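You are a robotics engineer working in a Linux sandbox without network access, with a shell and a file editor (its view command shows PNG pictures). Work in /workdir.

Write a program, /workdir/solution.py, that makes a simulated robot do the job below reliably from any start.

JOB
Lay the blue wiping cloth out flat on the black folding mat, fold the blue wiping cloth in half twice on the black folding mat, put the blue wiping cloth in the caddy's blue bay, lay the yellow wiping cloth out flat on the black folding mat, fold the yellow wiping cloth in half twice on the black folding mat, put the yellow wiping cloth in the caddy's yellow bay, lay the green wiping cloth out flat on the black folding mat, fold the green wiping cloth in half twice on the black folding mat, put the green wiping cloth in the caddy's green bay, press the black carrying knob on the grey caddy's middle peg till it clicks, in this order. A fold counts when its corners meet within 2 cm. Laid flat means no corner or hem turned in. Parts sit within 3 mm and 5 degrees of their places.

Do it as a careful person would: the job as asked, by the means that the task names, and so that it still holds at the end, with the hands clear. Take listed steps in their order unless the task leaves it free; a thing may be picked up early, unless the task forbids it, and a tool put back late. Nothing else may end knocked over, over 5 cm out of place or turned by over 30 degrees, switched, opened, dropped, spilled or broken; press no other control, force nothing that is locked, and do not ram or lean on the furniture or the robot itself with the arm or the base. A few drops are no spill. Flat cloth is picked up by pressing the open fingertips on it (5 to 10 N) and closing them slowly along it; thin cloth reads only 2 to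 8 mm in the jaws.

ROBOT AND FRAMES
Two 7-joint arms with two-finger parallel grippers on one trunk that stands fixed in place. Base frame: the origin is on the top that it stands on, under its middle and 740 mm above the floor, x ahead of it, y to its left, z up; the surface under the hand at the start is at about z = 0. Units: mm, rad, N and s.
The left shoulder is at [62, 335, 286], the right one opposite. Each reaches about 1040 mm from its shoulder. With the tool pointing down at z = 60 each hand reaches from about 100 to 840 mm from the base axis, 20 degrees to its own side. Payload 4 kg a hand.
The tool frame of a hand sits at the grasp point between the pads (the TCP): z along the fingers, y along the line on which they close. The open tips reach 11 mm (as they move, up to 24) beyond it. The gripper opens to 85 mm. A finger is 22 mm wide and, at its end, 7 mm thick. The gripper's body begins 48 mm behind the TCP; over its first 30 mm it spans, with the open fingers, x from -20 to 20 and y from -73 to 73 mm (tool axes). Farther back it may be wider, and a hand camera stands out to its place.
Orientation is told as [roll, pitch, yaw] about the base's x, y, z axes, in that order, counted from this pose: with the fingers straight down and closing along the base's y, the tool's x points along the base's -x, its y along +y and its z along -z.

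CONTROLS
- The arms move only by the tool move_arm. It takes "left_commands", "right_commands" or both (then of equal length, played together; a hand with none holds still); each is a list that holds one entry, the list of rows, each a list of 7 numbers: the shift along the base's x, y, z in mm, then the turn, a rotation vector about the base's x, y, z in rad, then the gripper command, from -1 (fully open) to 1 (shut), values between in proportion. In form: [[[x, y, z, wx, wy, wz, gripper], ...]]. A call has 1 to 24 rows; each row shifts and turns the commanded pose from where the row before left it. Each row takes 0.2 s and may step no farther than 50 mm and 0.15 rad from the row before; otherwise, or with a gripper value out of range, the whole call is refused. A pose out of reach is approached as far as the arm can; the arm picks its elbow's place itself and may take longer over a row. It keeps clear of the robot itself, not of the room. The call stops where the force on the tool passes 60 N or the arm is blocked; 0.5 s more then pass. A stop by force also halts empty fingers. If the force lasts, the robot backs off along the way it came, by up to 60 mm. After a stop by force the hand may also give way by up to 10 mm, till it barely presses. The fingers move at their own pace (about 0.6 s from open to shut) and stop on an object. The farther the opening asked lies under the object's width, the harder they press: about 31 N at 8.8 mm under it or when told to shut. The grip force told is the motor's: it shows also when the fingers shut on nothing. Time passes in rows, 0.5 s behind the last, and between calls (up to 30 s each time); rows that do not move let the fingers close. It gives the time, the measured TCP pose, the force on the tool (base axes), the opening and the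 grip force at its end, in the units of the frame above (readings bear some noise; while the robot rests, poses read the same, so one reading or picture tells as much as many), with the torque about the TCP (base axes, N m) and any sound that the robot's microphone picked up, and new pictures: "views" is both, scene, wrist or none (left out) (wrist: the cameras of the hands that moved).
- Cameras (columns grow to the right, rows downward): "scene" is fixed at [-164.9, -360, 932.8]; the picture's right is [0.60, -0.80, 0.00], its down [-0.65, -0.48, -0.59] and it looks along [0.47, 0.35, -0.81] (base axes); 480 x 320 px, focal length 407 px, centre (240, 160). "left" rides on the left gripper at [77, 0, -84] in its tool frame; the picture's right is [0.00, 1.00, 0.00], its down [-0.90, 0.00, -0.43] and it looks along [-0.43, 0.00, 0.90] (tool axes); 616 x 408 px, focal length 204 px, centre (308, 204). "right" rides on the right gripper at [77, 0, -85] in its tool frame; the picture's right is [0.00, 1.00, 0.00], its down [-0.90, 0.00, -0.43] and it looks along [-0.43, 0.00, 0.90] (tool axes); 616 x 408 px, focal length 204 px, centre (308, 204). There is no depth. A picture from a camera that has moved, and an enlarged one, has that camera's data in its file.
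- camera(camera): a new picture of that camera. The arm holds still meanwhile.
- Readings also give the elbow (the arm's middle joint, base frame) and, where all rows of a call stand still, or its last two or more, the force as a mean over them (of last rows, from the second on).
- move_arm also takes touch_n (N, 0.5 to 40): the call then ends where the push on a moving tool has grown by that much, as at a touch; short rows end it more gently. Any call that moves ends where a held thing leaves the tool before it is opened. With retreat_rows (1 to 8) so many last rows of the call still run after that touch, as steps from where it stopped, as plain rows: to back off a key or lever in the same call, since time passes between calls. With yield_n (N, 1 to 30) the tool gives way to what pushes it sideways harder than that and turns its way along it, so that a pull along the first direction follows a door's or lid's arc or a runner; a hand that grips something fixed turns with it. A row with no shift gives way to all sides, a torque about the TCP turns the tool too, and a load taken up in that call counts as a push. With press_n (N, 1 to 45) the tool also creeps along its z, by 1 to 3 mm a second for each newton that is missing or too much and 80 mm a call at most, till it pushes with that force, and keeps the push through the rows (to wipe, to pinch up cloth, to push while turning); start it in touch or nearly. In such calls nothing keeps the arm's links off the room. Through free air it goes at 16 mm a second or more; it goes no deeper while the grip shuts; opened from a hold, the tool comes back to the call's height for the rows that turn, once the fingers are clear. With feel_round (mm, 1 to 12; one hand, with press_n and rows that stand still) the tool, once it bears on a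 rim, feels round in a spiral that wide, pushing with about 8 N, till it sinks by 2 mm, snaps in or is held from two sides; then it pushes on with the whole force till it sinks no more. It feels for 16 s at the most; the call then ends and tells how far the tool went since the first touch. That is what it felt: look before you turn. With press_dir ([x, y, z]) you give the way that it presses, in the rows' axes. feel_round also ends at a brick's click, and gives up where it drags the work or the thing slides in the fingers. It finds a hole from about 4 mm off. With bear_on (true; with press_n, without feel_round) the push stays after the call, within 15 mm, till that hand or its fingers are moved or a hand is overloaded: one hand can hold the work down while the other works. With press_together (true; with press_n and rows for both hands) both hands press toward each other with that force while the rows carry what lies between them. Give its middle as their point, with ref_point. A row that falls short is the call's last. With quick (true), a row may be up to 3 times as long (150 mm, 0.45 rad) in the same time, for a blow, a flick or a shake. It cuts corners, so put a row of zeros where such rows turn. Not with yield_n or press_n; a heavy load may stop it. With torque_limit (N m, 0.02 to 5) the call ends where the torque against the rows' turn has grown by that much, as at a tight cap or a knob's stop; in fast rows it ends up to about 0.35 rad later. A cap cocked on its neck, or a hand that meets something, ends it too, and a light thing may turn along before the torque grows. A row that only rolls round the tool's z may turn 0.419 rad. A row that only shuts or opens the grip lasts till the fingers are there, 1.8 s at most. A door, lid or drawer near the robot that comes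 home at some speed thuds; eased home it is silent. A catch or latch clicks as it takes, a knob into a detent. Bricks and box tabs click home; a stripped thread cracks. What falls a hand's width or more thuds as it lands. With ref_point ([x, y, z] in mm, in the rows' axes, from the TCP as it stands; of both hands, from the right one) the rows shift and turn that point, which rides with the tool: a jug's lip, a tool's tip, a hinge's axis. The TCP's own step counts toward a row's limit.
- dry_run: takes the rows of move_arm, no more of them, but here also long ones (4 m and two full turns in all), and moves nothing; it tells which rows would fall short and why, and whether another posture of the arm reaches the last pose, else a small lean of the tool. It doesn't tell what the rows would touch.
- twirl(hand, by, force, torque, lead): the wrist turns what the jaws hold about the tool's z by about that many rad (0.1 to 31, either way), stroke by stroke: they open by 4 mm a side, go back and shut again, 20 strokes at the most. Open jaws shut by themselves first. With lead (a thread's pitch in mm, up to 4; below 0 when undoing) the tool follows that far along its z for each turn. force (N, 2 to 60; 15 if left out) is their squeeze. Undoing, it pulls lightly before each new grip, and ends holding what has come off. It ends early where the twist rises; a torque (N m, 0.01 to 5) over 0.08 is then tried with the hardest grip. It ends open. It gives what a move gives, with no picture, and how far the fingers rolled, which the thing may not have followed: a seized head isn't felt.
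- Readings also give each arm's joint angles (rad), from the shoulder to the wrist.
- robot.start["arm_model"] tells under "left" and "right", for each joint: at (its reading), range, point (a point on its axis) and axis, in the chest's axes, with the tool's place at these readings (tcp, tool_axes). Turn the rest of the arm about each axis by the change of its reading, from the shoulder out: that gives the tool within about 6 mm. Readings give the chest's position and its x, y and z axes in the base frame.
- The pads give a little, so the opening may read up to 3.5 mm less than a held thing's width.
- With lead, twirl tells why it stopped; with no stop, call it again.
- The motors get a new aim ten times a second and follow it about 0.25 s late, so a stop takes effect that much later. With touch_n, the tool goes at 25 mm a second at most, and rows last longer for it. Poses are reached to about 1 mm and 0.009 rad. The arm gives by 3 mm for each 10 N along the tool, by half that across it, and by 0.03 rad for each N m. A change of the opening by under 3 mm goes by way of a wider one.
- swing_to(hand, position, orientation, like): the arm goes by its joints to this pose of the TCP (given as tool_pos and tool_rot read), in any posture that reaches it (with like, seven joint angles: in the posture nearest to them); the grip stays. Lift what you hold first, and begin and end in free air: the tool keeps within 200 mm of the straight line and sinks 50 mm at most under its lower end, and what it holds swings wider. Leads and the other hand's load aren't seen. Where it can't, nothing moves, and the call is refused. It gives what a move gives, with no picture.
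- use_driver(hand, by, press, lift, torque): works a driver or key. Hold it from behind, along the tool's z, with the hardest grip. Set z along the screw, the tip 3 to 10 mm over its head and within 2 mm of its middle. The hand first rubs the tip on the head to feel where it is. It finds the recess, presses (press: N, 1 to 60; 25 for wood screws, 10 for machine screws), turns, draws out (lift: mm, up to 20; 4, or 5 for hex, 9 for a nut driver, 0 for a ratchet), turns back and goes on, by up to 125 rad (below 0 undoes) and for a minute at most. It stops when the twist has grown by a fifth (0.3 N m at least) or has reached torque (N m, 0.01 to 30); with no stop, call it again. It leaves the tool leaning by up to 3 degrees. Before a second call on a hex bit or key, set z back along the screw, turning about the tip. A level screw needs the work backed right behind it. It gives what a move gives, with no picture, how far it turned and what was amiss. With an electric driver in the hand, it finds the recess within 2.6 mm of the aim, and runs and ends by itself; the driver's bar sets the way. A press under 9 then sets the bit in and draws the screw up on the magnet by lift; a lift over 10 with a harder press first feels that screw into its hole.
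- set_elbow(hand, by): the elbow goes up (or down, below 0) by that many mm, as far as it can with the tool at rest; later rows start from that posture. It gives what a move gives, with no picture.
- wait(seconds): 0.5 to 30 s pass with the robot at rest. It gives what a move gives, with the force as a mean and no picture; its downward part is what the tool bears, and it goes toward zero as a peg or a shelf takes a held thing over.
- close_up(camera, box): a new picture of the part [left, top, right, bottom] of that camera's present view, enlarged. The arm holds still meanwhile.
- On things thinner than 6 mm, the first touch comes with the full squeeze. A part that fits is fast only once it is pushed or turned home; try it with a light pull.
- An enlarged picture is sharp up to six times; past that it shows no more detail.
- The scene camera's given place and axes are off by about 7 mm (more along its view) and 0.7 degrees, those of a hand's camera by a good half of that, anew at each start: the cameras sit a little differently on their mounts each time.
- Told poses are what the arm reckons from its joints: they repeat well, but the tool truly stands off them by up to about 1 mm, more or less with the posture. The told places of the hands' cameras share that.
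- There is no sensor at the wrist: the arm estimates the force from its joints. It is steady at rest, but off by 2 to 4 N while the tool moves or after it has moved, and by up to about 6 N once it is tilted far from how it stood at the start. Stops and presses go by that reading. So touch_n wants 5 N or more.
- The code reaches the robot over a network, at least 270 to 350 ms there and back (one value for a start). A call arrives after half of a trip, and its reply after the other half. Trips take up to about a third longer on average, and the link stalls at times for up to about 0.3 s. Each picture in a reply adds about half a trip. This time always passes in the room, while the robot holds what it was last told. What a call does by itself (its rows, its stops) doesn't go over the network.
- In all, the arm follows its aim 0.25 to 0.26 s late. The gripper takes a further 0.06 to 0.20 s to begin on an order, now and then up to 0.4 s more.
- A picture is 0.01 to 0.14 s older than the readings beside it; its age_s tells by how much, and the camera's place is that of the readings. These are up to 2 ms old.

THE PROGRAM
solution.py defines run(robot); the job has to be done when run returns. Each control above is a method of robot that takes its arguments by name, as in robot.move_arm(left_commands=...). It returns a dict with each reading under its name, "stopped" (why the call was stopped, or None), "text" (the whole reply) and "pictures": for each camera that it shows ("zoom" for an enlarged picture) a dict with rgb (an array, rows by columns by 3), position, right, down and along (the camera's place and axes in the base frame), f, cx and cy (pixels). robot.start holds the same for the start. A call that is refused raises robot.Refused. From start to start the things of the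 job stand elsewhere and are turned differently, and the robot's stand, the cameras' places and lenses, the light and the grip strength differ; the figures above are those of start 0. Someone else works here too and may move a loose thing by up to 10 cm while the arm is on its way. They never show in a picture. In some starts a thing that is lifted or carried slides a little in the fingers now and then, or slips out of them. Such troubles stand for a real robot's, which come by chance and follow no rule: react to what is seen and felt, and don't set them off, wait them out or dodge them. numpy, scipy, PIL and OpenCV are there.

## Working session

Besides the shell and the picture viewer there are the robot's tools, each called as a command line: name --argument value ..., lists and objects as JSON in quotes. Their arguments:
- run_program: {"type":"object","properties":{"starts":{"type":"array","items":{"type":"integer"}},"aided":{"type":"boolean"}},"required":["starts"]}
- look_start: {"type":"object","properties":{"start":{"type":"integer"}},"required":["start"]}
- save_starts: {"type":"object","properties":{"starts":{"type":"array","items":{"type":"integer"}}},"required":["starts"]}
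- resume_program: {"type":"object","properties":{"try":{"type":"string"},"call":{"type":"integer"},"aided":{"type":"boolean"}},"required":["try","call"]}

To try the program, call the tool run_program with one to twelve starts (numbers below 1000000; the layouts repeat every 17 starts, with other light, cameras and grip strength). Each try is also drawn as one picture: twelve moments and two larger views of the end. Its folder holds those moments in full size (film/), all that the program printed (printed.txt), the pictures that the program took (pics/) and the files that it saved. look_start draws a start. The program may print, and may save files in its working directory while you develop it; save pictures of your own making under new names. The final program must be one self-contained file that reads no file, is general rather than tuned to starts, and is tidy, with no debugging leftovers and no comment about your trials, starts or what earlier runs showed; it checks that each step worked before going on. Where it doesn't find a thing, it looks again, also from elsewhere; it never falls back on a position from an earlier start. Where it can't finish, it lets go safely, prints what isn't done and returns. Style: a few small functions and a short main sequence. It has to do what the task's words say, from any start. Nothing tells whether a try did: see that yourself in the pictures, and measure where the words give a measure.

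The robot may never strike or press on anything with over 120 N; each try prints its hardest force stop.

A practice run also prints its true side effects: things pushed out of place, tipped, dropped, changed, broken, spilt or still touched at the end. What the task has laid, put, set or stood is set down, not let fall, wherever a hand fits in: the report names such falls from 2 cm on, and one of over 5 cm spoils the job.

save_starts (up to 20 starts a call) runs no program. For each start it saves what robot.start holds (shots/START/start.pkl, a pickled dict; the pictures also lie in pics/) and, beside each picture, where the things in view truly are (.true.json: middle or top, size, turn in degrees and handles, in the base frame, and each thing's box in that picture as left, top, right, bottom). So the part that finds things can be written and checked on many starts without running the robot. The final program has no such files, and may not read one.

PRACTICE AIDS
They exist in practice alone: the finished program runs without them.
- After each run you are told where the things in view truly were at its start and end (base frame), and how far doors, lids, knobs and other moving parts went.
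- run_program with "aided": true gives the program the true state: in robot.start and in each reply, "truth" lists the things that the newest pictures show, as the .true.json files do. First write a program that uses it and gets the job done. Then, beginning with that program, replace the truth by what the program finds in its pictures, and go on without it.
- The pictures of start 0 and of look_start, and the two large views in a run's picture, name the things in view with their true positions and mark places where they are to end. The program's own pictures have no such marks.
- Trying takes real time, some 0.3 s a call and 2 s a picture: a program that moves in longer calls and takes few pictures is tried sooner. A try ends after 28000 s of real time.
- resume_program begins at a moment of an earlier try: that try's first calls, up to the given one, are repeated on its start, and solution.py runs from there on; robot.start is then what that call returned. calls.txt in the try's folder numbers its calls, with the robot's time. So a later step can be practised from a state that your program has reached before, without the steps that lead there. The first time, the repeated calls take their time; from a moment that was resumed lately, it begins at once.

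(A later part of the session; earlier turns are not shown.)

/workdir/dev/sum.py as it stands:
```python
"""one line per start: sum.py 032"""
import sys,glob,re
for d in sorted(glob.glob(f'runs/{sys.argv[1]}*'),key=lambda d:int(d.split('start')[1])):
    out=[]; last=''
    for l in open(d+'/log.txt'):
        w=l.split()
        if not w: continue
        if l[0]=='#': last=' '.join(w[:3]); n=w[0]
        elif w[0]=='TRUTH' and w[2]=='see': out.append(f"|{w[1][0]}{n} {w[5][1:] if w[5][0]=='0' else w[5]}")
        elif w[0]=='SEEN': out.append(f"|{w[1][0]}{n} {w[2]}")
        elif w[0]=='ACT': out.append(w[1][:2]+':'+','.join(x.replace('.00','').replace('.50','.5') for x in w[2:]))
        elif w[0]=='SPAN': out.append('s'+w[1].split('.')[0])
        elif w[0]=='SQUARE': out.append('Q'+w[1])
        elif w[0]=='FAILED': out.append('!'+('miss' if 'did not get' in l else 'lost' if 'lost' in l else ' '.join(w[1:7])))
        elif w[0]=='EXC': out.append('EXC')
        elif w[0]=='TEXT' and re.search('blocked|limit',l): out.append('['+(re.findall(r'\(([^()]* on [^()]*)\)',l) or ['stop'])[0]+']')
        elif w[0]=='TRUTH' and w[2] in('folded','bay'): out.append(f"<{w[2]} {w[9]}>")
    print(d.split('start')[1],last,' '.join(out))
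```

run_program --starts '[0,1,2,3,4,5,6,7,8,9,10,14]' --aided true

```text
start 0: the program ran to its end; ended at 1501 s after 605 calls; force stops 0; side effects: none; picture: runs/045_start0/film.png
truly, at the start (base frame, mm): blue wiping cloth middle [311.0, -80.0, 17.0], its own corners [[380.0, 11.0, 3.0], [357.0, -106.0, 3.0], [292.0, -200.0, 23.0], [257.0, -50.0, 3.0]], 40% lying open; black folding mat top [360.0, -95.0, 2.0], turned -90.0 degrees; caddy's blue bay top [278.0, 166.0, 4.0], turned -90.0 degrees; yellow wiping cloth middle [267.0, -376.0, 16.0], its own corners [[228.0, -382.0, 1.0], [260.0, -469.0, 2.0], [338.0, -311.0, 1.0], [189.0, -277.0, 3.0]], 41% lying open; caddy's yellow bay top [278.0, 331.0, 4.0], turned -90.0 degrees; green wiping cloth middle [505.0, -386.0, 14.0], its own corners [[393.0, -314.0, 1.0], [535.0, -343.0, 1.0], [596.0, -387.0, 1.0], [523.0, -507.0, 7.0]], 40% lying open; caddy's green bay top [443.0, 166.0, 4.0], turned -90.0 degrees; black carrying knob middle [510.0, 359.0, 29.0], turned -4.0 degrees; hand paste tin middle [670.0, -260.0, 30.0], turned -90.0 degrees; hairnet box middle [670.0, -460.0, 35.0], turned -87.0 degrees; glove box middle [670.0, 140.0, 30.0], turned -93.0 degrees; grey caddy middle [360.0, 248.0, 27.0], turned -90.0 degrees; swab box middle [670.0, -70.0, 23.0], turned -91.0 degrees
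truly, at the end (base frame, mm): blue wiping cloth middle [278.0, 164.0, 9.0], its own corners [[220.0, 108.0, 15.0], [218.0, 130.0, 20.0], [231.0, 97.0, 21.0], [226.0, 114.0, 13.0]], 27% lying open; black folding mat top [360.0, -95.0, 2.0], turned -90.0 degrees; caddy's blue bay top [278.0, 165.0, 4.0], turned -90.0 degrees; yellow wiping cloth middle [368.0, -80.0, 4.0], its own corners [[255.0, -211.0, 5.0], [241.0, 32.0, 10.0], [479.0, 50.0, 3.0], [493.0, -182.0, 12.0]], 98% lying open; caddy's yellow bay top [278.0, 330.0, 4.0], turned -90.0 degrees; green wiping cloth middle [505.0, -386.0, 14.0], its own corners [[393.0, -314.0, 1.0], [535.0, -343.0, 1.0], [596.0, -387.0, 1.0], [523.0, -507.0, 7.0]], 40% lying open; caddy's green bay top [443.0, 166.0, 4.0], turned -90.0 degrees; black carrying knob middle [510.0, 359.0, 29.0], turned -4.0 degrees; grey caddy middle [360.0, 248.0, 27.0], turned -90.0 degrees; glove box middle [670.0, 140.0, 30.0], turned -93.0 degrees; swab box middle [670.0, -70.0, 23.0], turned -91.0 degrees

start 1: the program ran to its end; ended at 1537 s after 646 calls; force stops 1, the hardest at 68 N; side effects: none; picture: runs/045_start1/film.png
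truly, at the start (base frame, mm): blue wiping cloth middle [320.0, -89.0, 16.0], its own corners [[371.0, 7.0, 3.0], [373.0, -112.0, 3.0], [341.0, -197.0, 3.0], [272.0, -44.0, 3.0]], 39% lying open; black folding mat top [360.0, -95.0, 2.0], turned -90.0 degrees; caddy's blue bay top [278.0, 165.0, 4.0], turned -90.0 degrees; yellow wiping cloth middle [267.0, -334.0, 15.0], its own corners [[207.0, -348.0, 19.0], [225.0, -423.0, 1.0], [404.0, -295.0, 3.0], [227.0, -215.0, 5.0]], 47% lying open; caddy's yellow bay top [278.0, 330.0, 4.0], turned -90.0 degrees; green wiping cloth middle [524.0, -372.0, 15.0], its own corners [[413.0, -299.0, 1.0], [554.0, -318.0, 1.0], [620.0, -348.0, 1.0], [540.0, -496.0, 4.0]], 41% lying open; caddy's green bay top [443.0, 165.0, 4.0], turned -90.0 degrees; black carrying knob middle [480.0, 316.0, 29.0], turned -41.0 degrees; hand paste tin middle [670.0, -260.0, 30.0], turned -90.0 degrees; glove box middle [670.0, 140.0, 30.0], turned -93.0 degrees; grey caddy middle [360.0, 248.0, 27.0], turned -90.0 degrees; swab box middle [670.0, -70.0, 23.0], turned -91.0 degrees; hairnet box middle [670.0, -460.0, 35.0], turned -87.0 degrees
truly, at the end (base frame, mm): blue wiping cloth middle [368.0, -82.0, 4.0], its own corners [[480.0, -204.0, 3.0], [263.0, -184.0, 3.0], [249.0, 34.0, 3.0], [472.0, 23.0, 23.0]], 95% lying open; black folding mat top [360.0, -95.0, 2.0], turned -90.0 degrees; caddy's blue bay top [278.0, 165.0, 4.0], turned -90.0 degrees; yellow wiping cloth middle [266.0, -336.0, 14.0], its own corners [[205.0, -352.0, 19.0], [225.0, -423.0, 1.0], [405.0, -296.0, 3.0], [214.0, -225.0, 3.0]], 48% lying open; caddy's yellow bay top [278.0, 330.0, 4.0], turned -90.0 degrees; green wiping cloth middle [524.0, -372.0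, 15.0], its own corners [[413.0, -299.0, 1.0], [554.0, -318.0, 1.0], [620.0, -348.0, 1.0], [540.0, -496.0, 4.0]], 41% lying open; caddy's green bay top [443.0, 165.0, 4.0], turned -90.0 degrees; black carrying knob middle [480.0, 316.0, 29.0], turned -41.0 degrees; grey caddy middle [360.0, 248.0, 27.0], turned -90.0 degrees; glove box middle [670.0, 140.0, 30.0], turned -93.0 degrees; swab box middle [670.0, -70.0, 23.0], turned -91.0 degrees

start 2: the program ran to its end; ended at 1525 s after 587 calls; force stops 0; side effects: none; picture: runs/045_start2/film.png
truly, at the start (base frame, mm): blue wiping cloth middle [280.0, -46.0, 16.0], its own corners [[321.0, 49.0, 3.0], [348.0, -71.0, 3.0], [271.0, -175.0, 3.0], [228.0, -1.0, 3.0]], 44% lying open; black folding mat top [310.0, -95.0, 2.0], turned -90.0 degrees; caddy's blue bay top [228.0, 165.0, 4.0], turned -90.0 degrees; yellow wiping cloth middle [206.0, -341.0, 14.0], its own corners [[164.0, -367.0, 1.0], [208.0, -448.0, 1.0], [286.0, -234.0, 3.0], [117.0, -258.0, 1.0]], 42% lying open; caddy's yellow bay top [228.0, 330.0, 4.0], turned -90.0 degrees; green wiping cloth middle [438.0, -369.0, 21.0], its own corners [[358.0, -324.0, 1.0], [479.0, -340.0, 1.0], [525.0, -390.0, 1.0], [451.0, -471.0, 9.0]], 28% lying open; caddy's green bay top [393.0, 165.0, 4.0], turned -90.0 degrees; black carrying knob middle [403.0, 284.0, 29.0], turned 61.0 degrees; hairnet box middle [620.0, -460.0, 35.0], turned -87.0 degrees; hand paste tin middle [620.0, -260.0, 30.0], turned -90.0 degrees; glove box middle [620.0, 140.0, 30.0], turned -93.0 degrees; swab box middle [620.0, -70.0, 23.0], turned -91.0 degrees; grey caddy middle [310.0, 248.0, 27.0], turned -90.0 degrees
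truly, at the end (base frame, mm): blue wiping cloth middle [226.0, 162.0, 8.0], its own corners [[175.0, 103.0, 5.0], [173.0, 112.0, 25.0], [169.0, 107.0, 20.0], [171.0, 105.0, 5.0]], 28% lying open; black folding mat top [310.0, -95.0, 2.0], turned -90.0 degrees; caddy's blue bay top [228.0, 165.0, 4.0], turned -90.0 degrees; yellow wiping cloth middle [395.0, -105.0, 8.0], its own corners [[326.0, -183.0, 18.0], [389.0, -171.0, 17.0], [426.0, 41.0, 18.0], [270.0, -54.0, 3.0]], 57% lying open; caddy's yellow bay top [228.0, 330.0, 4.0], turned -90.0 degrees; green wiping cloth middle [438.0, -369.0, 21.0], its own corners [[358.0, -324.0, 1.0], [479.0, -340.0, 1.0], [525.0, -390.0, 1.0], [451.0, -471.0, 9.0]], 28% lying open; caddy's green bay top [393.0, 165.0, 4.0], turned -90.0 degrees; black carrying knob middle [403.0, 284.0, 29.0], turned 61.0 degrees; grey caddy middle [310.0, 248.0, 27.0], turned -90.0 degrees; glove box middle [620.0, 140.0, 30.0], turned -93.0 degrees; swab box middle [620.0, -70.0, 23.0], turned -91.0 degrees

start 3: the program ran to its end; ended at 1502 s after 643 calls; force stops 0; side effects: none; picture: runs/045_start3/film.png
truly, at the start (base frame, mm): blue wiping cloth middle [322.0, -119.0, 16.0], its own corners [[384.0, -26.0, 3.0], [365.0, -140.0, 3.0], [355.0, -238.0, 11.0], [269.0, -97.0, 3.0]], 41% lying open; black folding mat top [360.0, -95.0, 2.0], turned -90.0 degrees; caddy's blue bay top [278.0, 165.0, 4.0], turned -90.0 degrees; yellow wiping cloth middle [280.0, -384.0, 17.0], its own corners [[225.0, -385.0, 19.0], [236.0, -473.0, 1.0], [383.0, -318.0, 1.0], [223.0, -278.0, 1.0]], 41% lying open; caddy's yellow bay top [278.0, 330.0, 4.0], turned -90.0 degrees; green wiping cloth middle [486.0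, -381.0, 21.0], its own corners [[454.0, -296.0, 1.0], [549.0, -347.0, 1.0], [562.0, -432.0, 1.0], [461.0, -483.0, 9.0]], 29% lying open; caddy's green bay top [443.0, 165.0, 4.0], turned -90.0 degrees; black carrying knob middle [442.0, 233.0, 29.0], turned 84.0 degrees; glove box middle [670.0, 140.0, 30.0], turned -93.0 degrees; swab box middle [670.0, -70.0, 23.0], turned -91.0 degrees; hand paste tin middle [670.0, -260.0, 30.0], turned -90.0 degrees; hairnet box middle [670.0, -460.0, 35.0], turned -87.0 degrees; grey caddy middle [360.0, 248.0, 27.0], turned -90.0 degrees
truly, at the end (base frame, mm): blue wiping cloth middle [355.0, -69.0, 4.0], its own corners [[473.0, 38.0, 17.0], [474.0, -194.0, 3.0], [234.0, -184.0, 3.0], [264.0, 27.0, 9.0]], 94% lying open; black folding mat top [360.0, -95.0, 2.0], turned -90.0 degrees; caddy's blue bay top [278.0, 165.0, 4.0], turned -90.0 degrees; yellow wiping cloth middle [280.0, -384.0, 17.0], its own corners [[225.0, -385.0, 19.0], [236.0, -473.0, 1.0], [383.0, -318.0, 1.0], [223.0, -278.0, 1.0]], 41% lying open; caddy's yellow bay top [278.0, 330.0, 4.0], turned -90.0 degrees; green wiping cloth middle [486.0, -381.0, 21.0], its own corners [[454.0, -296.0, 1.0], [549.0, -347.0, 1.0], [562.0, -432.0, 1.0], [461.0, -483.0, 9.0]], 29% lying open; caddy's green bay top [443.0, 165.0, 4.0], turned -90.0 degrees; black carrying knob middle [442.0, 233.0, 29.0], turned 84.0 degrees; grey caddy middle [360.0, 248.0, 27.0], turned -90.0 degrees; glove box middle [670.0, 140.0, 30.0], turned -93.0 degrees; swab box middle [670.0, -70.0, 23.0], turned -91.0 degrees

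start 4: the program ran to its end; ended at 1503 s after 619 calls; force stops 0; side effects: none; picture: runs/045_start4/film.png
truly, at the start (base frame, mm): blue wiping cloth middle [321.0, -76.0, 17.0], its own corners [[392.0, 8.0, 3.0], [364.0, -102.0, 3.0], [343.0, -204.0, 13.0], [273.0, -27.0, 3.0]], 40% lying open; black folding mat top [360.0, -95.0, 2.0], turned -90.0 degrees; caddy's blue bay top [278.0, 165.0, 4.0], turned -90.0 degrees; yellow wiping cloth middle [217.0, -337.0, 19.0], its own corners [[188.0, -364.0, 1.0], [214.0, -433.0, 18.0], [307.0, -278.0, 1.0], [160.0, -270.0, 3.0]], 32% lying open; caddy's yellow bay top [278.0, 330.0, 4.0], turned -90.0 degrees; green wiping cloth middle [513.0, -357.0, 15.0], its own corners [[385.0, -339.0, 1.0], [531.0, -296.0, 1.0], [593.0, -326.0, 1.0], [586.0, -456.0, 8.0]], 40% lying open; caddy's green bay top [443.0, 165.0, 4.0], turned -90.0 degrees; black carrying knob middle [472.0, 371.0, 29.0], turned -171.0 degrees; hairnet box middle [670.0, -460.0, 35.0], turned -87.0 degrees; hand paste tin middle [670.0, -260.0, 30.0], turned -90.0 degrees; glove box middle [670.0, 140.0, 30.0], turned -93.0 degrees; swab box middle [670.0, -70.0, 23.0], turned -91.0 degrees; grey caddy middle [360.0, 248.0, 27.0], turned -90.0 degrees
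truly, at the end (base frame, mm): blue wiping cloth middle [277.0, 163.0, 7.0], its own corners [[218.0, 105.0, 6.0], [223.0, 104.0, 5.0], [223.0, 101.0, 5.0], [218.0, 108.0, 7.0]], 27% lying open; black folding mat top [360.0, -95.0, 2.0], turned -90.0 degrees; caddy's blue bay top [278.0, 166.0, 4.0], turned -90.0 degrees; yellow wiping cloth middle [360.0, -88.0, 4.0], its own corners [[486.0, 28.0, 6.0], [242.0, 36.0, 3.0], [236.0, -185.0, 3.0], [481.0, -182.0, 3.0]], 92% lying open; caddy's yellow bay top [278.0, 331.0, 4.0], turned -90.0 degrees; green wiping cloth middle [513.0, -357.0, 15.0], its own corners [[385.0, -339.0, 1.0], [531.0, -296.0, 1.0], [593.0, -326.0, 1.0], [586.0, -456.0, 8.0]], 40% lying open; caddy's green bay top [443.0, 166.0, 4.0], turned -90.0 degrees; black carrying knob middle [472.0, 371.0, 29.0], turned -171.0 degrees; grey caddy middle [360.0, 248.0, 27.0], turned -90.0 degrees; glove box middle [670.0, 140.0, 30.0], turned -93.0 degrees; swab box middle [670.0, -70.0, 23.0], turned -91.0 degrees

start 5: the program ran to its end; ended at 1509 s after 593 calls; force stops 1, the hardest at 60 N; side effects: none; picture: runs/045_start5/film.png
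truly, at the start (base frame, mm): blue wiping cloth middle [339.0, -49.0, 17.0], its own corners [[345.0, 41.0, 3.0], [382.0, -77.0, 3.0], [373.0, -162.0, 11.0], [297.0, -19.0, 4.0]], 42% lying open; black folding mat top [360.0, -95.0, 2.0], turned -90.0 degrees; caddy's blue bay top [278.0, 166.0, 4.0], turned -90.0 degrees; yellow wiping cloth middle [246.0, -372.0, 23.0], its own corners [[181.0, -368.0, 5.0], [192.0, -438.0, 6.0], [364.0, -379.0, 1.0], [238.0, -269.0, 1.0]], 33% lying open; caddy's yellow bay top [278.0, 331.0, 4.0], turned -90.0 degrees; green wiping cloth middle [506.0, -396.0, 17.0], its own corners [[432.0, -331.0, 23.0], [527.0, -343.0, 1.0], [599.0, -369.0, 1.0], [562.0, -504.0, 7.0]], 36% lying open; caddy's green bay top [443.0, 166.0, 4.0], turned -90.0 degrees; black carrying knob middle [405.0, 313.0, 29.0], turned -152.0 degrees; grey caddy middle [360.0, 248.0, 27.0], turned -90.0 degrees; glove box middle [670.0, 140.0, 30.0], turned -93.0 degrees; swab box middle [670.0, -70.0, 23.0], turned -91.0 degrees; hand paste tin middle [670.0, -260.0, 30.0], turned -90.0 degrees
truly, at the end (base frame, mm): blue wiping cloth middle [290.0, 170.0, 9.0], its own corners [[240.0, 102.0, 5.0], [239.0, 110.0, 14.0], [233.0, 112.0, 8.0], [231.0, 129.0, 6.0]], 26% lying open; black folding mat top [360.0, -95.0, 2.0], turned -90.0 degrees; caddy's blue bay top [278.0, 166.0, 4.0], turned -90.0 degrees; yellow wiping cloth middle [366.0, -86.0, 5.0], its own corners [[484.0, -206.0, 11.0], [266.0, -187.0, 14.0], [251.0, 35.0, 3.0], [473.0, 31.0, 14.0]], 91% lying open; caddy's yellow bay top [278.0, 331.0, 4.0], turned -90.0 degrees; green wiping cloth middle [506.0, -396.0, 17.0], its own corners [[432.0, -331.0, 23.0], [527.0, -343.0, 1.0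], [599.0, -369.0, 1.0], [562.0, -504.0, 7.0]], 36% lying open; caddy's green bay top [443.0, 166.0, 4.0], turned -90.0 degrees; black carrying knob middle [405.0, 313.0, 29.0], turned -152.0 degrees; grey caddy middle [360.0, 248.0, 27.0], turned -90.0 degrees; glove box middle [670.0, 140.0, 30.0], turned -93.0 degrees; swab box middle [670.0, -70.0, 23.0], turned -91.0 degrees

start 6: the program ran to its end; ended at 1514 s after 547 calls; force stops 0; side effects: none; picture: runs/045_start6/film.png
truly, at the start (base frame, mm): blue wiping cloth middle [374.0, -57.0, 20.0], its own corners [[415.0, 31.0, 3.0], [406.0, -72.0, 3.0], [375.0, -175.0, 3.0], [318.0, -11.0, 22.0]], 32% lying open; black folding mat top [360.0, -95.0, 2.0], turned -90.0 degrees; caddy's blue bay top [278.0, 165.0, 4.0], turned -90.0 degrees; yellow wiping cloth middle [275.0, -389.0, 15.0], its own corners [[225.0, -398.0, 25.0], [237.0, -458.0, 1.0], [407.0, -368.0, 4.0], [226.0, -275.0, 5.0]], 43% lying open; caddy's yellow bay top [278.0, 330.0, 4.0], turned -90.0 degrees; green wiping cloth middle [492.0, -421.0, 14.0], its own corners [[391.0, -338.0, 1.0], [535.0, -395.0, 1.0], [592.0, -435.0, 1.0], [520.0, -530.0, 7.0]], 40% lying open; caddy's green bay top [443.0, 165.0, 4.0], turned -90.0 degrees; black carrying knob middle [474.0, 357.0, 29.0], turned -14.0 degrees; grey caddy middle [360.0, 248.0, 27.0], turned -90.0 degrees; glove box middle [670.0, 140.0, 30.0], turned -93.0 degrees; hand paste tin middle [670.0, -260.0, 30.0], turned -90.0 degrees; hairnet box middle [670.0, -460.0, 35.0], turned -87.0 degrees; swab box middle [670.0, -70.0, 23.0], turned -91.0 degrees
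truly, at the end (base frame, mm): blue wiping cloth middle [383.0, -105.0, 6.0], its own corners [[291.0, -246.0, 3.0], [463.0, -176.0, 10.0], [481.0, 32.0, 22.0], [290.0, -46.0, 8.0]], 84% lying open; black folding mat top [360.0, -95.0, 2.0], turned -90.0 degrees; caddy's blue bay top [278.0, 165.0, 4.0], turned -90.0 degrees; yellow wiping cloth middle [275.0, -389.0, 15.0], its own corners [[225.0, -398.0, 25.0], [237.0, -458.0, 1.0], [407.0, -368.0, 4.0], [226.0, -275.0, 5.0]], 43% lying open; caddy's yellow bay top [278.0, 330.0, 4.0], turned -90.0 degrees; green wiping cloth middle [492.0, -421.0, 14.0], its own corners [[391.0, -338.0, 1.0], [535.0, -395.0, 1.0], [592.0, -435.0, 1.0], [520.0, -530.0, 7.0]], 40% lying open; caddy's green bay top [443.0, 165.0, 4.0], turned -90.0 degrees; black carrying knob middle [474.0, 357.0, 29.0], turned -14.0 degrees; grey caddy middle [360.0, 248.0, 27.0], turned -90.0 degrees; glove box middle [670.0, 140.0, 30.0], turned -93.0 degrees; swab box middle [670.0, -70.0, 23.0], turned -91.0 degrees

start 7: the program ran to its end; ended at 1504 s after 614 calls; force stops 0; side effects: none; picture: runs/045_start7/film.png
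truly, at the start (base frame, mm): blue wiping cloth middle [342.0, -68.0, 16.0], its own corners [[394.0, 14.0, 3.0], [400.0, -107.0, 4.0], [337.0, -195.0, 3.0], [310.0, -10.0, 3.0]], 41% lying open; black folding mat top [360.0, -95.0, 2.0], turned -90.0 degrees; caddy's blue bay top [278.0, 166.0, 4.0], turned -90.0 degrees; yellow wiping cloth middle [242.0, -366.0, 15.0], its own corners [[189.0, -378.0, 14.0], [237.0, -451.0, 1.0], [284.0, -270.0, 1.0], [160.0, -277.0, 1.0]], 39% lying open; caddy's yellow bay top [278.0, 331.0, 4.0], turned -90.0 degrees; green wiping cloth middle [507.0, -389.0, 16.0], its own corners [[386.0, -335.0, 3.0], [544.0, -330.0, 1.0], [587.0, -367.0, 1.0], [547.0, -503.0, 7.0]], 39% lying open; caddy's green bay top [443.0, 166.0, 4.0], turned -90.0 degrees; black carrying knob middle [475.0, 313.0, 29.0], turned -21.0 degrees; glove box middle [670.0, 140.0, 30.0], turned -93.0 degrees; swab box middle [670.0, -70.0, 23.0], turned -91.0 degrees; grey caddy middle [360.0, 248.0, 27.0], turned -90.0 degrees; hand paste tin middle [670.0, -260.0, 30.0], turned -90.0 degrees
truly, at the end (base frame, mm): blue wiping cloth middle [276.0, 167.0, 9.0], its own corners [[217.0, 111.0, 5.0], [215.0, 118.0, 5.0], [228.0, 101.0, 6.0], [226.0, 109.0, 5.0]], 26% lying open; black folding mat top [360.0, -95.0, 2.0], turned -90.0 degrees; caddy's blue bay top [278.0, 166.0, 4.0], turned -90.0 degrees; yellow wiping cloth middle [349.0, -73.0, 4.0], its own corners [[241.0, -196.0, 16.0], [473.0, -188.0, 3.0], [462.0, 53.0, 4.0], [259.0, 9.0, 3.0]], 96% lying open; caddy's yellow bay top [278.0, 331.0, 4.0], turned -90.0 degrees; green wiping cloth middle [507.0, -389.0, 16.0], its own corners [[386.0, -335.0, 3.0], [544.0, -330.0, 1.0], [587.0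, -367.0, 1.0], [547.0, -503.0, 7.0]], 39% lying open; caddy's green bay top [443.0, 166.0, 4.0], turned -90.0 degrees; black carrying knob middle [475.0, 313.0, 29.0], turned -21.0 degrees; grey caddy middle [360.0, 248.0, 27.0], turned -90.0 degrees; glove box middle [670.0, 140.0, 30.0], turned -93.0 degrees; swab box middle [670.0, -70.0, 23.0], turned -91.0 degrees

start 8: the program ran to its end; ended at 1504 s after 617 calls; force stops 1, the hardest at 60 N; side effects: none; picture: runs/045_start8/film.png
truly, at the start (base frame, mm): blue wiping cloth middle [361.0, -55.0, 16.0], its own corners [[411.0, 36.0, 3.0], [421.0, -78.0, 3.0], [356.0, -182.0, 3.0], [312.0, -21.0, 3.0]], 44% lying open; black folding mat top [360.0, -95.0, 2.0], turned -90.0 degrees; caddy's blue bay top [278.0, 165.0, 4.0], turned -90.0 degrees; yellow wiping cloth middle [262.0, -342.0, 20.0], its own corners [[208.0, -341.0, 13.0], [224.0, -433.0, 9.0], [354.0, -282.0, 1.0], [231.0, -246.0, 1.0]], 35% lying open; green wiping cloth middle [489.0, -428.0, 15.0], its own corners [[395.0, -331.0, 2.0], [531.0, -386.0, 1.0], [581.0, -450.0, 1.0], [477.0, -552.0, 5.0]], 41% lying open; caddy's green bay top [443.0, 165.0, 4.0], turned -90.0 degrees; black carrying knob middle [510.0, 385.0, 29.0], turned -56.0 degrees; glove box middle [670.0, 140.0, 30.0], turned -93.0 degrees; hand paste tin middle [670.0, -260.0, 30.0], turned -90.0 degrees; swab box middle [670.0, -70.0, 23.0], turned -91.0 degrees; hairnet box middle [670.0, -460.0, 35.0], turned -87.0 degrees; grey caddy middle [360.0, 248.0, 27.0], turned -90.0 degrees
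truly, at the end (base frame, mm): blue wiping cloth middle [277.0, 166.0, 9.0], its own corners [[224.0, 104.0, 5.0], [225.0, 116.0, 25.0], [216.0, 111.0, 15.0], [223.0, 127.0, 5.0]], 27% lying open; black folding mat top [360.0, -95.0, 2.0], turned -90.0 degrees; caddy's blue bay top [278.0, 165.0, 4.0], turned -90.0 degrees; yellow wiping cloth middle [350.0, -91.0, 5.0], its own corners [[469.0, 29.0, 4.0], [234.0, 32.0, 3.0], [234.0, -202.0, 19.0], [441.0, -166.0, 13.0]], 92% lying open; caddy's yellow bay top [278.0, 330.0, 4.0], turned -90.0 degrees; green wiping cloth middle [489.0, -428.0, 15.0], its own corners [[395.0, -331.0, 2.0], [531.0, -386.0, 1.0], [581.0, -450.0, 1.0], [477.0, -552.0, 5.0]], 41% lying open; caddy's green bay top [443.0, 165.0, 4.0], turned -90.0 degrees; black carrying knob middle [510.0, 385.0, 29.0], turned -56.0 degrees; grey caddy middle [360.0, 248.0, 27.0], turned -90.0 degrees; glove box middle [670.0, 140.0, 30.0], turned -93.0 degrees; swab box middle [670.0, -70.0, 23.0], turned -91.0 degrees

start 9: the program ran to its end; ended at 1505 s after 663 calls; force stops 0; side effects: none; picture: runs/045_start9/film.png
truly, at the start (base frame, mm): blue wiping cloth middle [348.0, -61.0, 18.0], its own corners [[416.0, 16.0, 3.0], [400.0, -90.0, 3.0], [339.0, -179.0, 9.0], [314.0, -16.0, 3.0]], 39% lying open; black folding mat top [360.0, -95.0, 2.0], turned -90.0 degrees; caddy's blue bay top [278.0, 165.0, 4.0], turned -90.0 degrees; yellow wiping cloth middle [266.0, -385.0, 14.0], its own corners [[183.0, -419.0, 16.0], [220.0, -466.0, 1.0], [388.0, -343.0, 1.0], [211.0, -273.0, 1.0]], 42% lying open; caddy's yellow bay top [278.0, 330.0, 4.0], turned -90.0 degrees; green wiping cloth middle [461.0, -359.0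, 18.0], its own corners [[383.0, -287.0, 31.0], [505.0, -300.0, 1.0], [546.0, -341.0, 1.0], [501.0, -475.0, 5.0]], 34% lying open; caddy's green bay top [443.0, 165.0, 4.0], turned -90.0 degrees; black carrying knob middle [424.0, 351.0, 29.0], turned 86.0 degrees; hand paste tin middle [670.0, -260.0, 30.0], turned -90.0 degrees; grey caddy middle [360.0, 248.0, 27.0], turned -90.0 degrees; glove box middle [670.0, 140.0, 30.0], turned -93.0 degrees; hairnet box middle [670.0, -460.0, 35.0], turned -87.0 degrees; swab box middle [670.0, -70.0, 23.0], turned -91.0 degrees
truly, at the end (base frame, mm): blue wiping cloth middle [352.0, -88.0, 4.0], its own corners [[473.0, -208.0, 4.0], [237.0, -205.0, 3.0], [242.0, 31.0, 3.0], [451.0, 4.0, 12.0]], 95% lying open; black folding mat top [360.0, -95.0, 2.0], turned -90.0 degrees; caddy's blue bay top [278.0, 165.0, 4.0], turned -90.0 degrees; yellow wiping cloth middle [266.0, -385.0, 14.0], its own corners [[183.0, -419.0, 16.0], [220.0, -466.0, 1.0], [388.0, -343.0, 1.0], [211.0, -273.0, 1.0]], 42% lying open; caddy's yellow bay top [278.0, 330.0, 4.0], turned -90.0 degrees; green wiping cloth middle [461.0, -359.0, 18.0], its own corners [[383.0, -287.0, 31.0], [505.0, -300.0, 1.0], [546.0, -341.0, 1.0], [501.0, -475.0, 5.0]], 34% lying open; caddy's green bay top [443.0, 165.0, 4.0], turned -90.0 degrees; black carrying knob middle [424.0, 351.0, 29.0], turned 86.0 degrees; grey caddy middle [360.0, 248.0, 27.0], turned -90.0 degrees; glove box middle [670.0, 140.0, 30.0], turned -93.0 degrees; swab box middle [670.0, -70.0, 23.0], turned -91.0 degrees

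start 10: the program ran to its end; ended at 1513 s after 642 calls; force stops 0; side effects: none; picture: runs/045_start10/film.png
truly, at the start (base frame, mm): blue wiping cloth middle [326.0, -63.0, 16.0], its own corners [[389.0, 8.0, 3.0], [378.0, -103.0, 3.0], [307.0, -188.0, 3.0], [291.0, -23.0, 5.0]], 41% lying open; black folding mat top [360.0, -95.0, 2.0], turned -90.0 degrees; caddy's blue bay top [278.0, 166.0, 4.0], turned -90.0 degrees; yellow wiping cloth middle [254.0, -357.0, 15.0], its own corners [[184.0, -376.0, 25.0], [223.0, -452.0, 1.0], [373.0, -290.0, 2.0], [204.0, -260.0, 1.0]], 42% lying open; caddy's yellow bay top [278.0, 331.0, 4.0], turned -90.0 degrees; green wiping cloth middle [505.0, -365.0, 17.0], its own corners [[393.0, -302.0, 1.0], [545.0, -318.0, 1.0], [592.0, -353.0, 1.0], [546.0, -482.0, 1.0]], 39% lying open; caddy's green bay top [443.0, 166.0, 4.0], turned -90.0 degrees; black carrying knob middle [480.0, 354.0, 29.0], turned 91.0 degrees; glove box middle [670.0, 140.0, 30.0], turned -93.0 degrees; swab box middle [670.0, -70.0, 23.0], turned -91.0 degrees; grey caddy middle [360.0, 248.0, 27.0], turned -90.0 degrees; hand paste tin middle [670.0, -260.0, 30.0], turned -90.0 degrees
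truly, at the end (base frame, mm): blue wiping cloth middle [355.0, -95.0, 4.0], its own corners [[236.0, 22.0, 3.0], [457.0, 13.0, 12.0], [466.0, -213.0, 5.0], [263.0, -181.0, 4.0]], 95% lying open; black folding mat top [360.0, -95.0, 2.0], turned -90.0 degrees; caddy's blue bay top [278.0, 166.0, 4.0], turned -90.0 degrees; yellow wiping cloth middle [254.0, -357.0, 15.0], its own corners [[184.0, -376.0, 25.0], [223.0, -452.0, 1.0], [373.0, -290.0, 2.0], [204.0, -260.0, 1.0]], 42% lying open; caddy's yellow bay top [278.0, 331.0, 4.0], turned -90.0 degrees; green wiping cloth middle [505.0, -365.0, 17.0], its own corners [[393.0, -302.0, 1.0], [545.0, -318.0, 1.0], [592.0, -353.0, 1.0], [546.0, -482.0, 1.0]], 39% lying open; caddy's green bay top [443.0, 166.0, 4.0], turned -90.0 degrees; black carrying knob middle [480.0, 354.0, 29.0], turned 91.0 degrees; grey caddy middle [360.0, 248.0, 27.0], turned -90.0 degrees; glove box middle [670.0, 140.0, 30.0], turned -93.0 degrees; swab box middle [670.0, -70.0, 23.0], turned -91.0 degrees

start 14: the program ran to its end; ended at 1511 s after 554 calls; force stops 0; side effects: none; picture: runs/045_start14/film.png
truly, at the start (base frame, mm): blue wiping cloth middle [319.0, -78.0, 17.0], its own corners [[386.0, 1.0, 3.0], [354.0, -95.0, 3.0], [305.0, -214.0, 31.0], [276.0, -33.0, 3.0]], 40% lying open; black folding mat top [310.0, -95.0, 2.0], turned -90.0 degrees; yellow wiping cloth middle [195.0, -398.0, 15.0], its own corners [[142.0, -400.0, 20.0], [166.0, -466.0, 1.0], [321.0, -356.0, 1.0], [161.0, -288.0, 2.0]], 39% lying open; green wiping cloth middle [449.0, -397.0, 16.0], its own corners [[330.0, -329.0, 1.0], [484.0, -328.0, 1.0], [545.0, -393.0, 1.0], [457.0, -519.0, 7.0]], 41% lying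 open; caddy's green bay top [393.0, 165.0, 4.0], turned -90.0 degrees; black carrying knob middle [490.0, 304.0, 26.0], turned -108.0 degrees; hairnet box middle [620.0, -460.0, 35.0], turned -87.0 degrees; glove box middle [620.0, 140.0, 30.0], turned -93.0 degrees; hand paste tin middle [620.0, -260.0, 30.0], turned -90.0 degrees; grey caddy middle [310.0, 248.0, 27.0], turned -90.0 degrees; swab box middle [620.0, -70.0, 23.0], turned -91.0 degrees
truly, at the end (base frame, mm): blue wiping cloth middle [425.0, -27.0, 10.0], its own corners [[462.0, -191.0, 9.0], [379.0, -35.0, 3.0], [412.0, 46.0, 5.0], [364.0, -29.0, 3.0]], 33% lying open; black folding mat top [310.0, -95.0, 2.0], turned -90.0 degrees; caddy's blue bay top [228.0, 165.0, 4.0], turned -90.0 degrees; yellow wiping cloth middle [195.0, -398.0, 15.0], its own corners [[142.0, -400.0, 20.0], [166.0, -466.0, 1.0], [321.0, -356.0, 1.0], [161.0, -288.0, 2.0]], 39% lying open; green wiping cloth middle [449.0, -397.0, 16.0], its own corners [[330.0, -329.0, 1.0], [484.0, -328.0, 1.0], [545.0, -393.0, 1.0], [457.0, -519.0, 7.0]], 41% lying open; caddy's green bay top [393.0, 165.0, 4.0], turned -90.0 degrees; black carrying knob middle [490.0, 304.0, 26.0], turned -108.0 degrees; grey caddy middle [310.0, 248.0, 27.0], turned -90.0 degrees; glove box middle [620.0, 140.0, 30.0], turned -93.0 degrees; swab box middle [620.0, -70.0, 23.0], turned -91.0 degrees; hand paste tin middle [620.0, -260.0, 30.0], turned -90.0 degrees
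```

```bash
cd /workdir; python3 dev/sum.py 045 | sed -E 's/\|([byg])#([0-9]+) /|/g; s/sm:([01]),[0-9]+/s\1/g; s/(to|un):([0-9]?),?([0-9]+)[.0-9]*,[.0-9]+/\1\2:\3/g'
```

```text
0 #605 [2558] t=1500.7 |.40 li:10,0 s264 |.30 li:18,1 s162 |.38 li:10,0 s169 |.79 Q2 un3:15 |.84 Q1 un1:14 |.86 Q3 s1 |.95 Q3 to3:9 |.95 Q4 fo:35,46 <folded 245> <folded 56> !a fold of the blue cloth |.28 dr:25 |.24 dr:60 |.33 li:10,0 s165 |.33 li:18,1 s139 |.34 li:18,0 s139 |.36 li:10,1 s196 |.37 li:10,0 s175 |.46 li:18,0 s174 |.38 li:10,0 s172 |.80 Q2 to1:31 |.84 Q2 un3:12 |.85 Q2 s1 |.96 Q4 s0 |.96 Q4 s1 |.97 Q4 s0 |.94 Q4 s1 |.97 Q4 s0 |.94 Q4 s1 |.97 Q4 s0 |.96 Q4 li:18,1 s198 |.93 Q2 s1 |.97 Q4 s0 |.95 Q3 un3:5 |.97 Q3 s1 |.97 Q3 un3:7 |.95 Q3 s1 |.98 Q4 fo:35,46 <folded 249> <folded 46> <folded 46> st:14,10 <bay 35> |.41 dr:25 |.54 li:18,1 s182 |.90 Q4 s1 |.99 Q3 s0 |.98 Q4 fo:20,46 <folded 242> <folded 62> !a fold of the yellow cloth |.30 dr:60 |.37 li:10,0 s165 |.63 li:10,1 s174 |.94 Q2 s1 |.98 Q3 to3:7 |.98
1 #646 [2199] t=1535.9 |.39 li:10,1 s201 |.84 Q3 s1 |.85 Q4 s0 |.92 Q3 to1:0 |.93 Q3 s1 |.93 Q3 to1:7 |.93 Q3 s1 |.93 Q3 un1:9 |.93 Q3 s1 |.95 Q3 un1:15 |.94 Q3 s1 |.94 Q3 li:10,1 s205 |.95 Q3 un1:12 |.96 Q3 s1 |.91 Q3 un1:12 |.92 Q3 s0 |.94 Q3 s1 |.92 Q3 un1:14 |.92 Q3 s1 |.91 Q3 un1:14 |.92 Q3 s1 |.92 Q3 to1:13 |.92 Q3 li:18,1 s189 |.90 Q2 s0 |.90 Q2 to0:13 |.90 Q2 un2:8 |.91 Q2 s0 |.91 li:18,0 s173 |.91 Q2 to2:24 |.93 Q3 to3:13 |.92 Q3 s0 [stop] |.88 Q4 s1 |.93 Q4 s0 |.98 Q4 fo:35,46 <folded 241> <folded 51> !a fold of the blue cloth |.28 dr:25 |.25 li:18,1 s150 |.37 li:10,0 s143 |.39 li:18,0 s170 |.82 li:18,0 s163 |.89 Q1 un3:18 |.91 Q2 s1 |.94 Q3 un3:21 |.93 Q3 s1 |.92 Q3 un3:23 |.94 Q3 s1 |.95 Q3 to3:20 |.95 Q3 s1 |.95 Q3 un3:15 |.96 Q3 s1 |.95 Q3 li:18,0 s203 |.91 Q3 to3:17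 |.91 Q3 s1 |.95 Q1 un1:11 |.97 Q1 un3:17 |.96 Q1 s1 |.96 Q1 to1:12 |.95 Q2 un3:17 |.94 Q2 s1 |.96 Q2 un3:17 |.96 Q2 s1 |.97 Q2 li:18,0 s200 |.95
2 #587 [2314] t=1524.6 |.44 li:18,1 s202 |.60 li:10,1 s164 |.93 li:18,0 s179 |.95 Q4 s0 |.98 Q4 fo:20,46 <folded 246> <folded 59> !a fold of the blue cloth |.28 dr:60 |.26 dr:25 |.36 li:10,1 s169 |.44 li:10,0 s135 |.66 li:10,0 s185 |.90 Q1 un0:19 |.92 Q2 to2:20 |.93 Q2 s0 |.95 Q4 s1 |.98 Q4 s0 |.97 Q4 fo:20,46 <folded 243> <folded 14> <folded 14> st:14,10 <bay 9> |.42 dr:60 |.76 li:18,1 s199 |.96 Q3 s0 |.99 Q4 fo:20,46 <folded 247> <folded 59> !a fold of the yellow cloth |.27 dr:25 |.37 li:10,1 s183 |.76 Q3 s1 |.64 li:10,1 s201 |.85 Q3 to1:18 |.86 Q4 s0 |.88 Q2 un2:23 |.89 Q2 s1 |.92 Q3 s0 |.96 Q3 to2:27 |.93 Q3 s0 |.92 Q3 to2:24 |.93 Q3 s0 |.92 Q3 to2:24 |.92 Q3 li:10,0 s203 |.95 Q2 to1:13 |.95 Q4 s1 |.96 Q3 s0 |.95 Q4 fo:20,46 <folded 249> <folded 58> !a fold of the yellow cloth |.28 dr:25 |.29 li:10,0 s190 |.57
3 #643 [2077] t=1501.5 |.41 li:10,0 s147 |.69 li:18,1 s202 |.90 Q4 s0 |.87 Q4 s1 |.95 Q4 s0 |.90 Q4 s1 |.95 Q4 s0 |.92 Q4 s1 |.96 Q4 s0 |.90 Q4 s1 |.96 Q4 s0 |.91 Q4 s1 |.95 Q4 li:18,0 s206 |.97 Q2 s0 |.98 Q4 s1 |.99 Q3 to3:6 |.99 Q4 fo:20,46 <folded 245> <folded 57> !a fold of the blue cloth |.27 dr:60 |.37 li:10,0 !miss |.40 li:10,1 s151 |.42 li:18,0 s196 |.54 li:18,0 s226 |.57 li:10,0 s209 |.87 Q1 to0:17 |.88 Q1 s0 |.90 Q2 un0:23 |.90 Q3 s0 |.92 Q2 un0:26 |.91 Q2 s0 |.92 Q3 un0:15 |.91 Q3 s1 |.95 Q3 s0 |.96 Q3 to0:19 |.97 Q3 li:10,1 s197 |.95 Q3 un3:19 |.95 Q3 s1 |.97 Q2 un3:22 |.96 Q3 s1 |.97 Q3 un3:23 |.97 Q3 s1 |.98 Q2 to3:23 |.97 Q2 s1 |.97 Q2 un3:24 |.97 Q2 s1 |.96 Q2 li:10,0 s208 |.91 Q3 un0:28 |.93 Q2 s0 |.96 Q3 un0:24 |.92 Q2 s0 |.92 Q3 un0:16 |.93 Q3 s0 |.93 Q3 un0:20 |.92 Q2 s0 |.93 Q3 un0:16 |.93 Q2 s0 |.92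 Q3 li:18,1 s195 |.95 Q3 un1:20 |.94 Q3 s1 |.96 Q3 un1:23 |.95 Q3 s1 |.95 Q3 un1:20 |.94
4 #619 [2304] t=1502.8 |.40 li:10,0 s196 |.72 li:18,1 s199 |.96 Q4 s0 |.99 Q4 fo:35,46 <folded 245> <folded 13> <folded 13> st:14,10 <bay 8> |.32 dr:25 |.47 li:10,0 !lost |.49 li:18,1 s159 |.77 li:10,0 s202 |.93 Q2 s1 |.98 Q4 fo:20,46 <folded 243> <folded 55> !a fold of the yellow cloth |.29 dr:60 |.23 dr:25 |.31 li:10,0 s172 |.76 Q3 to0:15 |.77 Q4 s0 |.81 Q4 s1 |.88 Q4 s0 |.82 Q4 s1 |.88 Q4 s0 |.83 Q4 s1 |.88 Q4 s0 |.86 Q4 s1 |.88 Q4 s0 |.84 Q4 li:10,0 s201 |.94 Q4 s1 |.98 Q4 fo:20,46 <folded 250> <folded 40> !a fold of the yellow cloth |.27 dr:60 |.23 dr:25 |.33 li:10,0 s219 |.27 dr:60 |.26 li:10,0 s206 |.33 li:18,1 s219 |.56 li:10,0 s154 |.75 Q3 s1 |.81 Q4 s0 |.86 Q4 s1 |.84 Q4 s0 |.86 Q4 s1 |.88 Q4 s0 |.89 Q4 s1 |.92 Q4 s0 |.90 Q4 s1 |.92 Q4 s0 |.91 Q4 li:10,0 s190 |.87 Q4 s1 |.89 Q4 s0 |.90 Q4 s1 |.92
5 #593 [2448] t=1508.3 |.42 li:18,0 s264 |.39 li:10,0 s141 |.68 li:18,0 s191 |.72 li:18,0 s123 |.71 Q2 un1:18 |.73 li:10,1 s187 |.76 Q2 un1:15 |.77 Q2 to3:13 |.75 Q2 s1 |.73 Q3 un1:11 |.74 Q2 s0 |.72 Q3 to0:13 |.72 Q3 s1 |.72 li:18,0 s197 |.92 Q3 s0 |.98 Q4 fo:35,46 <folded 244> <folded 50> !a fold of the blue cloth |.27 dr:60 |.25 li:18,1 s186 |.74 li:18,1 s171 |.77 li:10,0 s175 |.91 Q4 s1 |.94 Q4 s0 |.99 Q3 un2:8 |.99 Q3 s0 |1.00 Q3 to2:10 |1.00 Q4 fo:20,46 <folded 249> <folded 43> <folded 43> st:14,10 <bay 28> |.33 dr:60 |.48 li:18,1 s200 |.55 li:10,0 s181 |.72 li:10,0 s181 !lost |.21 dr:60 |.35 li:10,0 s148 |.55 li:10,0 s137 |.74 li:18,0 s160 |.75 li:18,0 s176 |.94 Q3 to2:20 [stop] |.95 Q3 s0 |.98 Q3 to2:15 |.98 Q3 s0 |.98 Q3 to2:14 |.97 Q3 s0 |.97 Q3 to2:16 |.97 Q3 s0 |.98 Q3 to2:15 |.97 Q3 s0 |.97 Q3 li:10,0 s207 |.91
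6 #547 [3223] t=1513.7 |.32 li:10,1 s213 |.68 li:10,1 s190 |.91 Q4 s1 |.99 Q4 fo:35,46 <folded 248> <folded 51> !a fold of the blue cloth |.28 dr:60 |.25 li:18,0 s159 |.26 li:18,0 s128 |.25 dr:60 |.19 li:10,1 s264 |.24 li:18,0 s255 |.47 li:10,0 s162 |.44 li:10,0 s184 |.37 li:10,0 s152 |.45 li:10,1 s198 |.42 li:18,1 s197 |.45 li:18,0 s192 |.35 li:18,0 !miss |.39 li:10,1 s147 |.46 li:18,1 s197 |.38 li:10,0 s136 |.33 li:10,1 s197 |.34 li:18,0 s166 |.29 li:10,1 s143 |.43 li:18,0 s185 |.38 li:10,1 s198 |.33 li:18,1 s162 |.34 li:10,0 s140 |.43 li:10,1 s193 |.37 dr:60 |.22 li:10,0 s254 |.28 li:18,0 s153 |.26 dr:25 |.26 dr:60 |.18 dr:25 |.26 dr:25 |.42 li:10,1 s150 |.59 li:18,0 s180 |.84
7 #614 [1979] t=1502.9 |.41 li:10,0 s196 |.71 li:18,0 s131 |.79 li:10,1 s205 |.90 Q3 s0 |.99 Q3 to2:10 |.98 Q3 s0 |.99 Q3 un2:7 |.98 Q4 fo:20,46 <folded 245> <folded 43> <folded 43> st:14,10 <bay 21> |.39 dr:60 |.71 li:10,1 s179 |.63 li:10,1 s139 |.84 li:10,1 s198 |.93 Q2 to1:15 |.94 Q2 s1 |.96 Q3 un1:20 |.96 Q3 s1 |.97 Q3 un1:26 |.96 Q3 s1 |.98 Q3 un1:26 |.96 Q2 s1 |.98 Q3 to1:26 |.98 Q2 s1 |.98 Q3 li:10,1 s201 |.95 Q2 un1:22 |.98 Q3 s1 |.99 Q3 to1:21 |.98 Q3 s1 |.99 Q3 un1:24 |.99 Q3 s1 |.99 Q3 un1:26 |.98 Q3 s1 |.99 Q3 un1:24 |.98 Q3 s1 |.98 Q3 li:10,1 s201 |.95 Q3 un0:25 |.97 Q2 s0 |1.00 Q2 un0:21 |.97 Q2 un2:5 |.98 Q3 s0 |.99 Q3 un0:18 |.99 Q3 s0 |.99 Q3 un0:21 |.98 Q3 s0 |.96 Q3 un0:18 |.96 Q3 li:10,0 s204 |.94 Q2 un1:25 |.96 Q3 s1 |.97 Q3 un1:22 |.95 Q2 un3:5 |.96 Q2 s1 |.96 Q3 un1:24 |.96 Q3 s1 |.96 Q3 to1:25 !the yellow cloth would not lie |.96 Q3 un1:25 |.96
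8 #617 [2331] t=1502.9 |.44 li:10,1 s205 |.92 Q3 s1 |.89 Q4 s0 |.93 Q4 s1 |.90 Q4 s0 |.90 Q4 s1 |.90 Q3 to1:3 |.91 Q4 s1 |.90 Q4 s0 |.87 Q2 un0:13 |.91 Q3 un1:3 |.91 Q3 li:10,1 s193 |.95 Q3 s0 |.98 Q4 fo:20,46 <folded 251> <folded 49> !a fold of the blue cloth |.28 dr:25 |.20 dr:60 |.21 dr:60 |.23 dr:25 !miss |.25 dr:25 |.27 dr:25 |.36 li:18,0 s158 |.38 li:18,1 s197 |.78 Q2 s0 |.73 li:10,0 s198 |.88 Q2 s0 |1.00 Q3 to2:10 |.99 Q4 fo:20,46 <folded 250> <folded 34> [stop] <folded 34> st:14,10 <bay 23> |.36 dr:25 |.56 li:10,1 s164 |.90 Q3 s1 |.88 Q4 s0 |.95 Q3 un:1,-4.41,0.04 |.94 Q3 s1 |.97 Q3 un1:25 |.94 Q3 s1 |.92 Q3 un1:10 |.91 Q3 s0 |.95 Q3 s1 |.96 Q3 to1:18 |.94 Q3 li:10,0 s203 |.96 Q3 un0:17 |.97 Q3 s0 |.97 Q3 un0:20 |.97 Q3 s0 |.96 Q3 to0:22 |.96 Q3 s0 |.96 Q3 un0:21 |.96 Q3 s0 |.97 Q3 un0:21 |.97 Q3 s0 |.97 Q3 li:18,0 s202 |.92
9 #663 [1849] t=1504.1 |.39 li:10,0 s189 |.66 li:10,0 s196 |.89 Q3 s0 |.88 Q4 s1 |.93 Q4 s0 |.89 Q4 s1 |.93 Q4 s0 |.90 Q4 s1 |.92 Q4 s0 |.90 Q4 s1 |.92 Q4 s0 |.90 Q4 s1 |.92 Q3 li:10,0 s204 |.94 Q2 to1:12 |.95 Q3 s1 |.95 Q3 un3:11 |.94 Q3 s1 |.96 Q3 un3:16 |.94 Q3 s1 |.95 Q3 un3:14 |.95 Q3 s1 |.95 Q3 to3:15 |.95 Q3 s1 |.95 Q3 li:10,0 s200 |.94 Q2 un0:14 |.94 Q2 to2:14 |.94 Q3 s0 |.95 Q3 un0:16 |.95 Q3 s1 |.95 Q3 s0 |.97 Q3 un0:14 |.96 Q3 s0 |.96 Q3 un0:16 |.95 Q3 s0 |.96 Q3 li:10,0 s202 |.94 Q2 un1:17 |.93 Q3 s1 |.91 Q2 un1:17 |.91 Q3 s1 |.92 Q3 un1:18 |.93 Q3 s1 |.93 Q3 un1:18 |.93 Q3 s1 |.93 Q3 un1:18 |.92 Q3 s1 !the blue cloth would not lie |.93 Q3 un1:14 |.94 Q3 s1 |.94 Q3 un1:30 |.91 Q3 s1 |.94 Q3 un1:19 |.93 Q3 s1 |.92 Q3 un1:25 |.92 Q3 s1 |.91 Q3 un1:25 |.91 Q3 s1 |.94 Q3 li:18,0 s197 |.93 Q2 un1:22 |.94 Q2 un3:12 |.94 Q2 s1 |.95 Q2 un1:27 |.94 Q3 s1 |.96 Q3 un1:22 |.95 Q3 s1 |.96 Q3 un1:23 |.95 Q3 s1 |.96 Q3 un1:26 |.93 Q3 li:18,0 s198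 |.95
10 #642 [1937] t=1512.4 |.41 li:10,0 s204 |.60 li:10,0 s164 |.87 Q3 s1 |.87 Q3 un3:13 |.87 Q3 s0 |.90 Q2 un1:4 |.91 Q2 s1 |.91 Q2 un1:8 |.92 Q2 un3:12 |.91 Q2 s1 |.92 Q2 un1:10 |.92 Q2 un3:15 |.91 li:10,0 s179 |.92 Q2 un3:13 |.93 Q2 to1:15 |.93 Q2 s1 |.95 Q3 un1:12 |.95 Q3 s1 |.91 Q3 un1:13 |.92 Q3 s0 |.91 Q3 s1 |.95 Q3 un1:12 |.94 Q3 s1 |.95 Q3 li:18,1 s198 |.95 Q2 un0:16 |.94 Q2 un2:13 |.96 Q2 s0 |.96 Q2 un0:14 |.95 Q2 un2:11 |.96 Q2 s0 |.96 Q2 un0:16 |.96 Q2 un2:12 |.96 Q2 s0 |.97 Q2 un0:16 |.95 Q2 li:18,1 s156 |.93 Q3 un0:17 |.96 Q2 s0 |.97 Q2 un0:18 |.97 Q2 un2:7 |.97 Q2 s0 |.98 Q2 un0:17 |.96 Q2 un2:8 |.96 Q2 s0 |.97 Q2 un0:19 |.96 Q2 un2:8 !the blue cloth would not lie |.96 Q2 un0:19 |.97 Q2 s0 |.98 Q2 un0:16 |.97 Q2 un2:7 |.96 Q2 s0 |.96 Q2 un0:19 |.97 Q2 un2:8 |.96 Q2 s0 |.98 Q2 un0:15 |.97 Q2 un2:8 |.98 Q2 li:10,1 s166 |.94 Q3 to0:17 |.93 Q3 s0 |.96 Q2 un0:13 |.94 Q3 s0 |.96 Q2 un0:15 |.95 Q2 un2:10 |.94 Q2 s0 |.95 Q2 un0:19 |.96 Q2 to2:19 |.94 Q2 s0 |.95
14 #554 [2796] t=1510.0 |.40 li:18,1 s208 |.72 li:10,1 s190 |.94 Q3 s1 |1.00 Q3 s0 |.99 Q4 s1 |1.00 Q4 fo:20,46 <folded 249> <folded 48> !a fold of the blue cloth |.28 dr:60 |.29 li:10,1 s264 |.35 li:18,0 s219 |.42 li:10,0 s157 |.42 dr:25 |.30 li:10,1 s141 |.33 li:10,0 s142 |.32 li:10,1 s204 |.88 Q2 to0:17 |.90 Q4 s0 |.99 Q4 fo:35,46 <folded 247> <folded 44> !a fold of the blue cloth |.27 dr:25 |.27 dr:60 |.36 li:18,0 s152 |.33 li:18,0 s205 |.78 Q2 to1:16 |.82 Q3 un3:12 |.86 Q4 s1 |.93 Q3 to3:11 |.93 Q4 fo:20,46 <folded 248> <folded 77> !a fold of the blue cloth |.28 dr:60 |.30 li:10,0 s231 |.29 dr:25 |.28 li:10,1 s237 |.33 li:18,1 s169 |.35 li:18,0 s138 |.39 li:18,1 s190 |.32 li:10,0 s127 |.37 li:18,1 s197 |.39 li:18,1 s155 |.43 li:18,0 s196 |.33
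```

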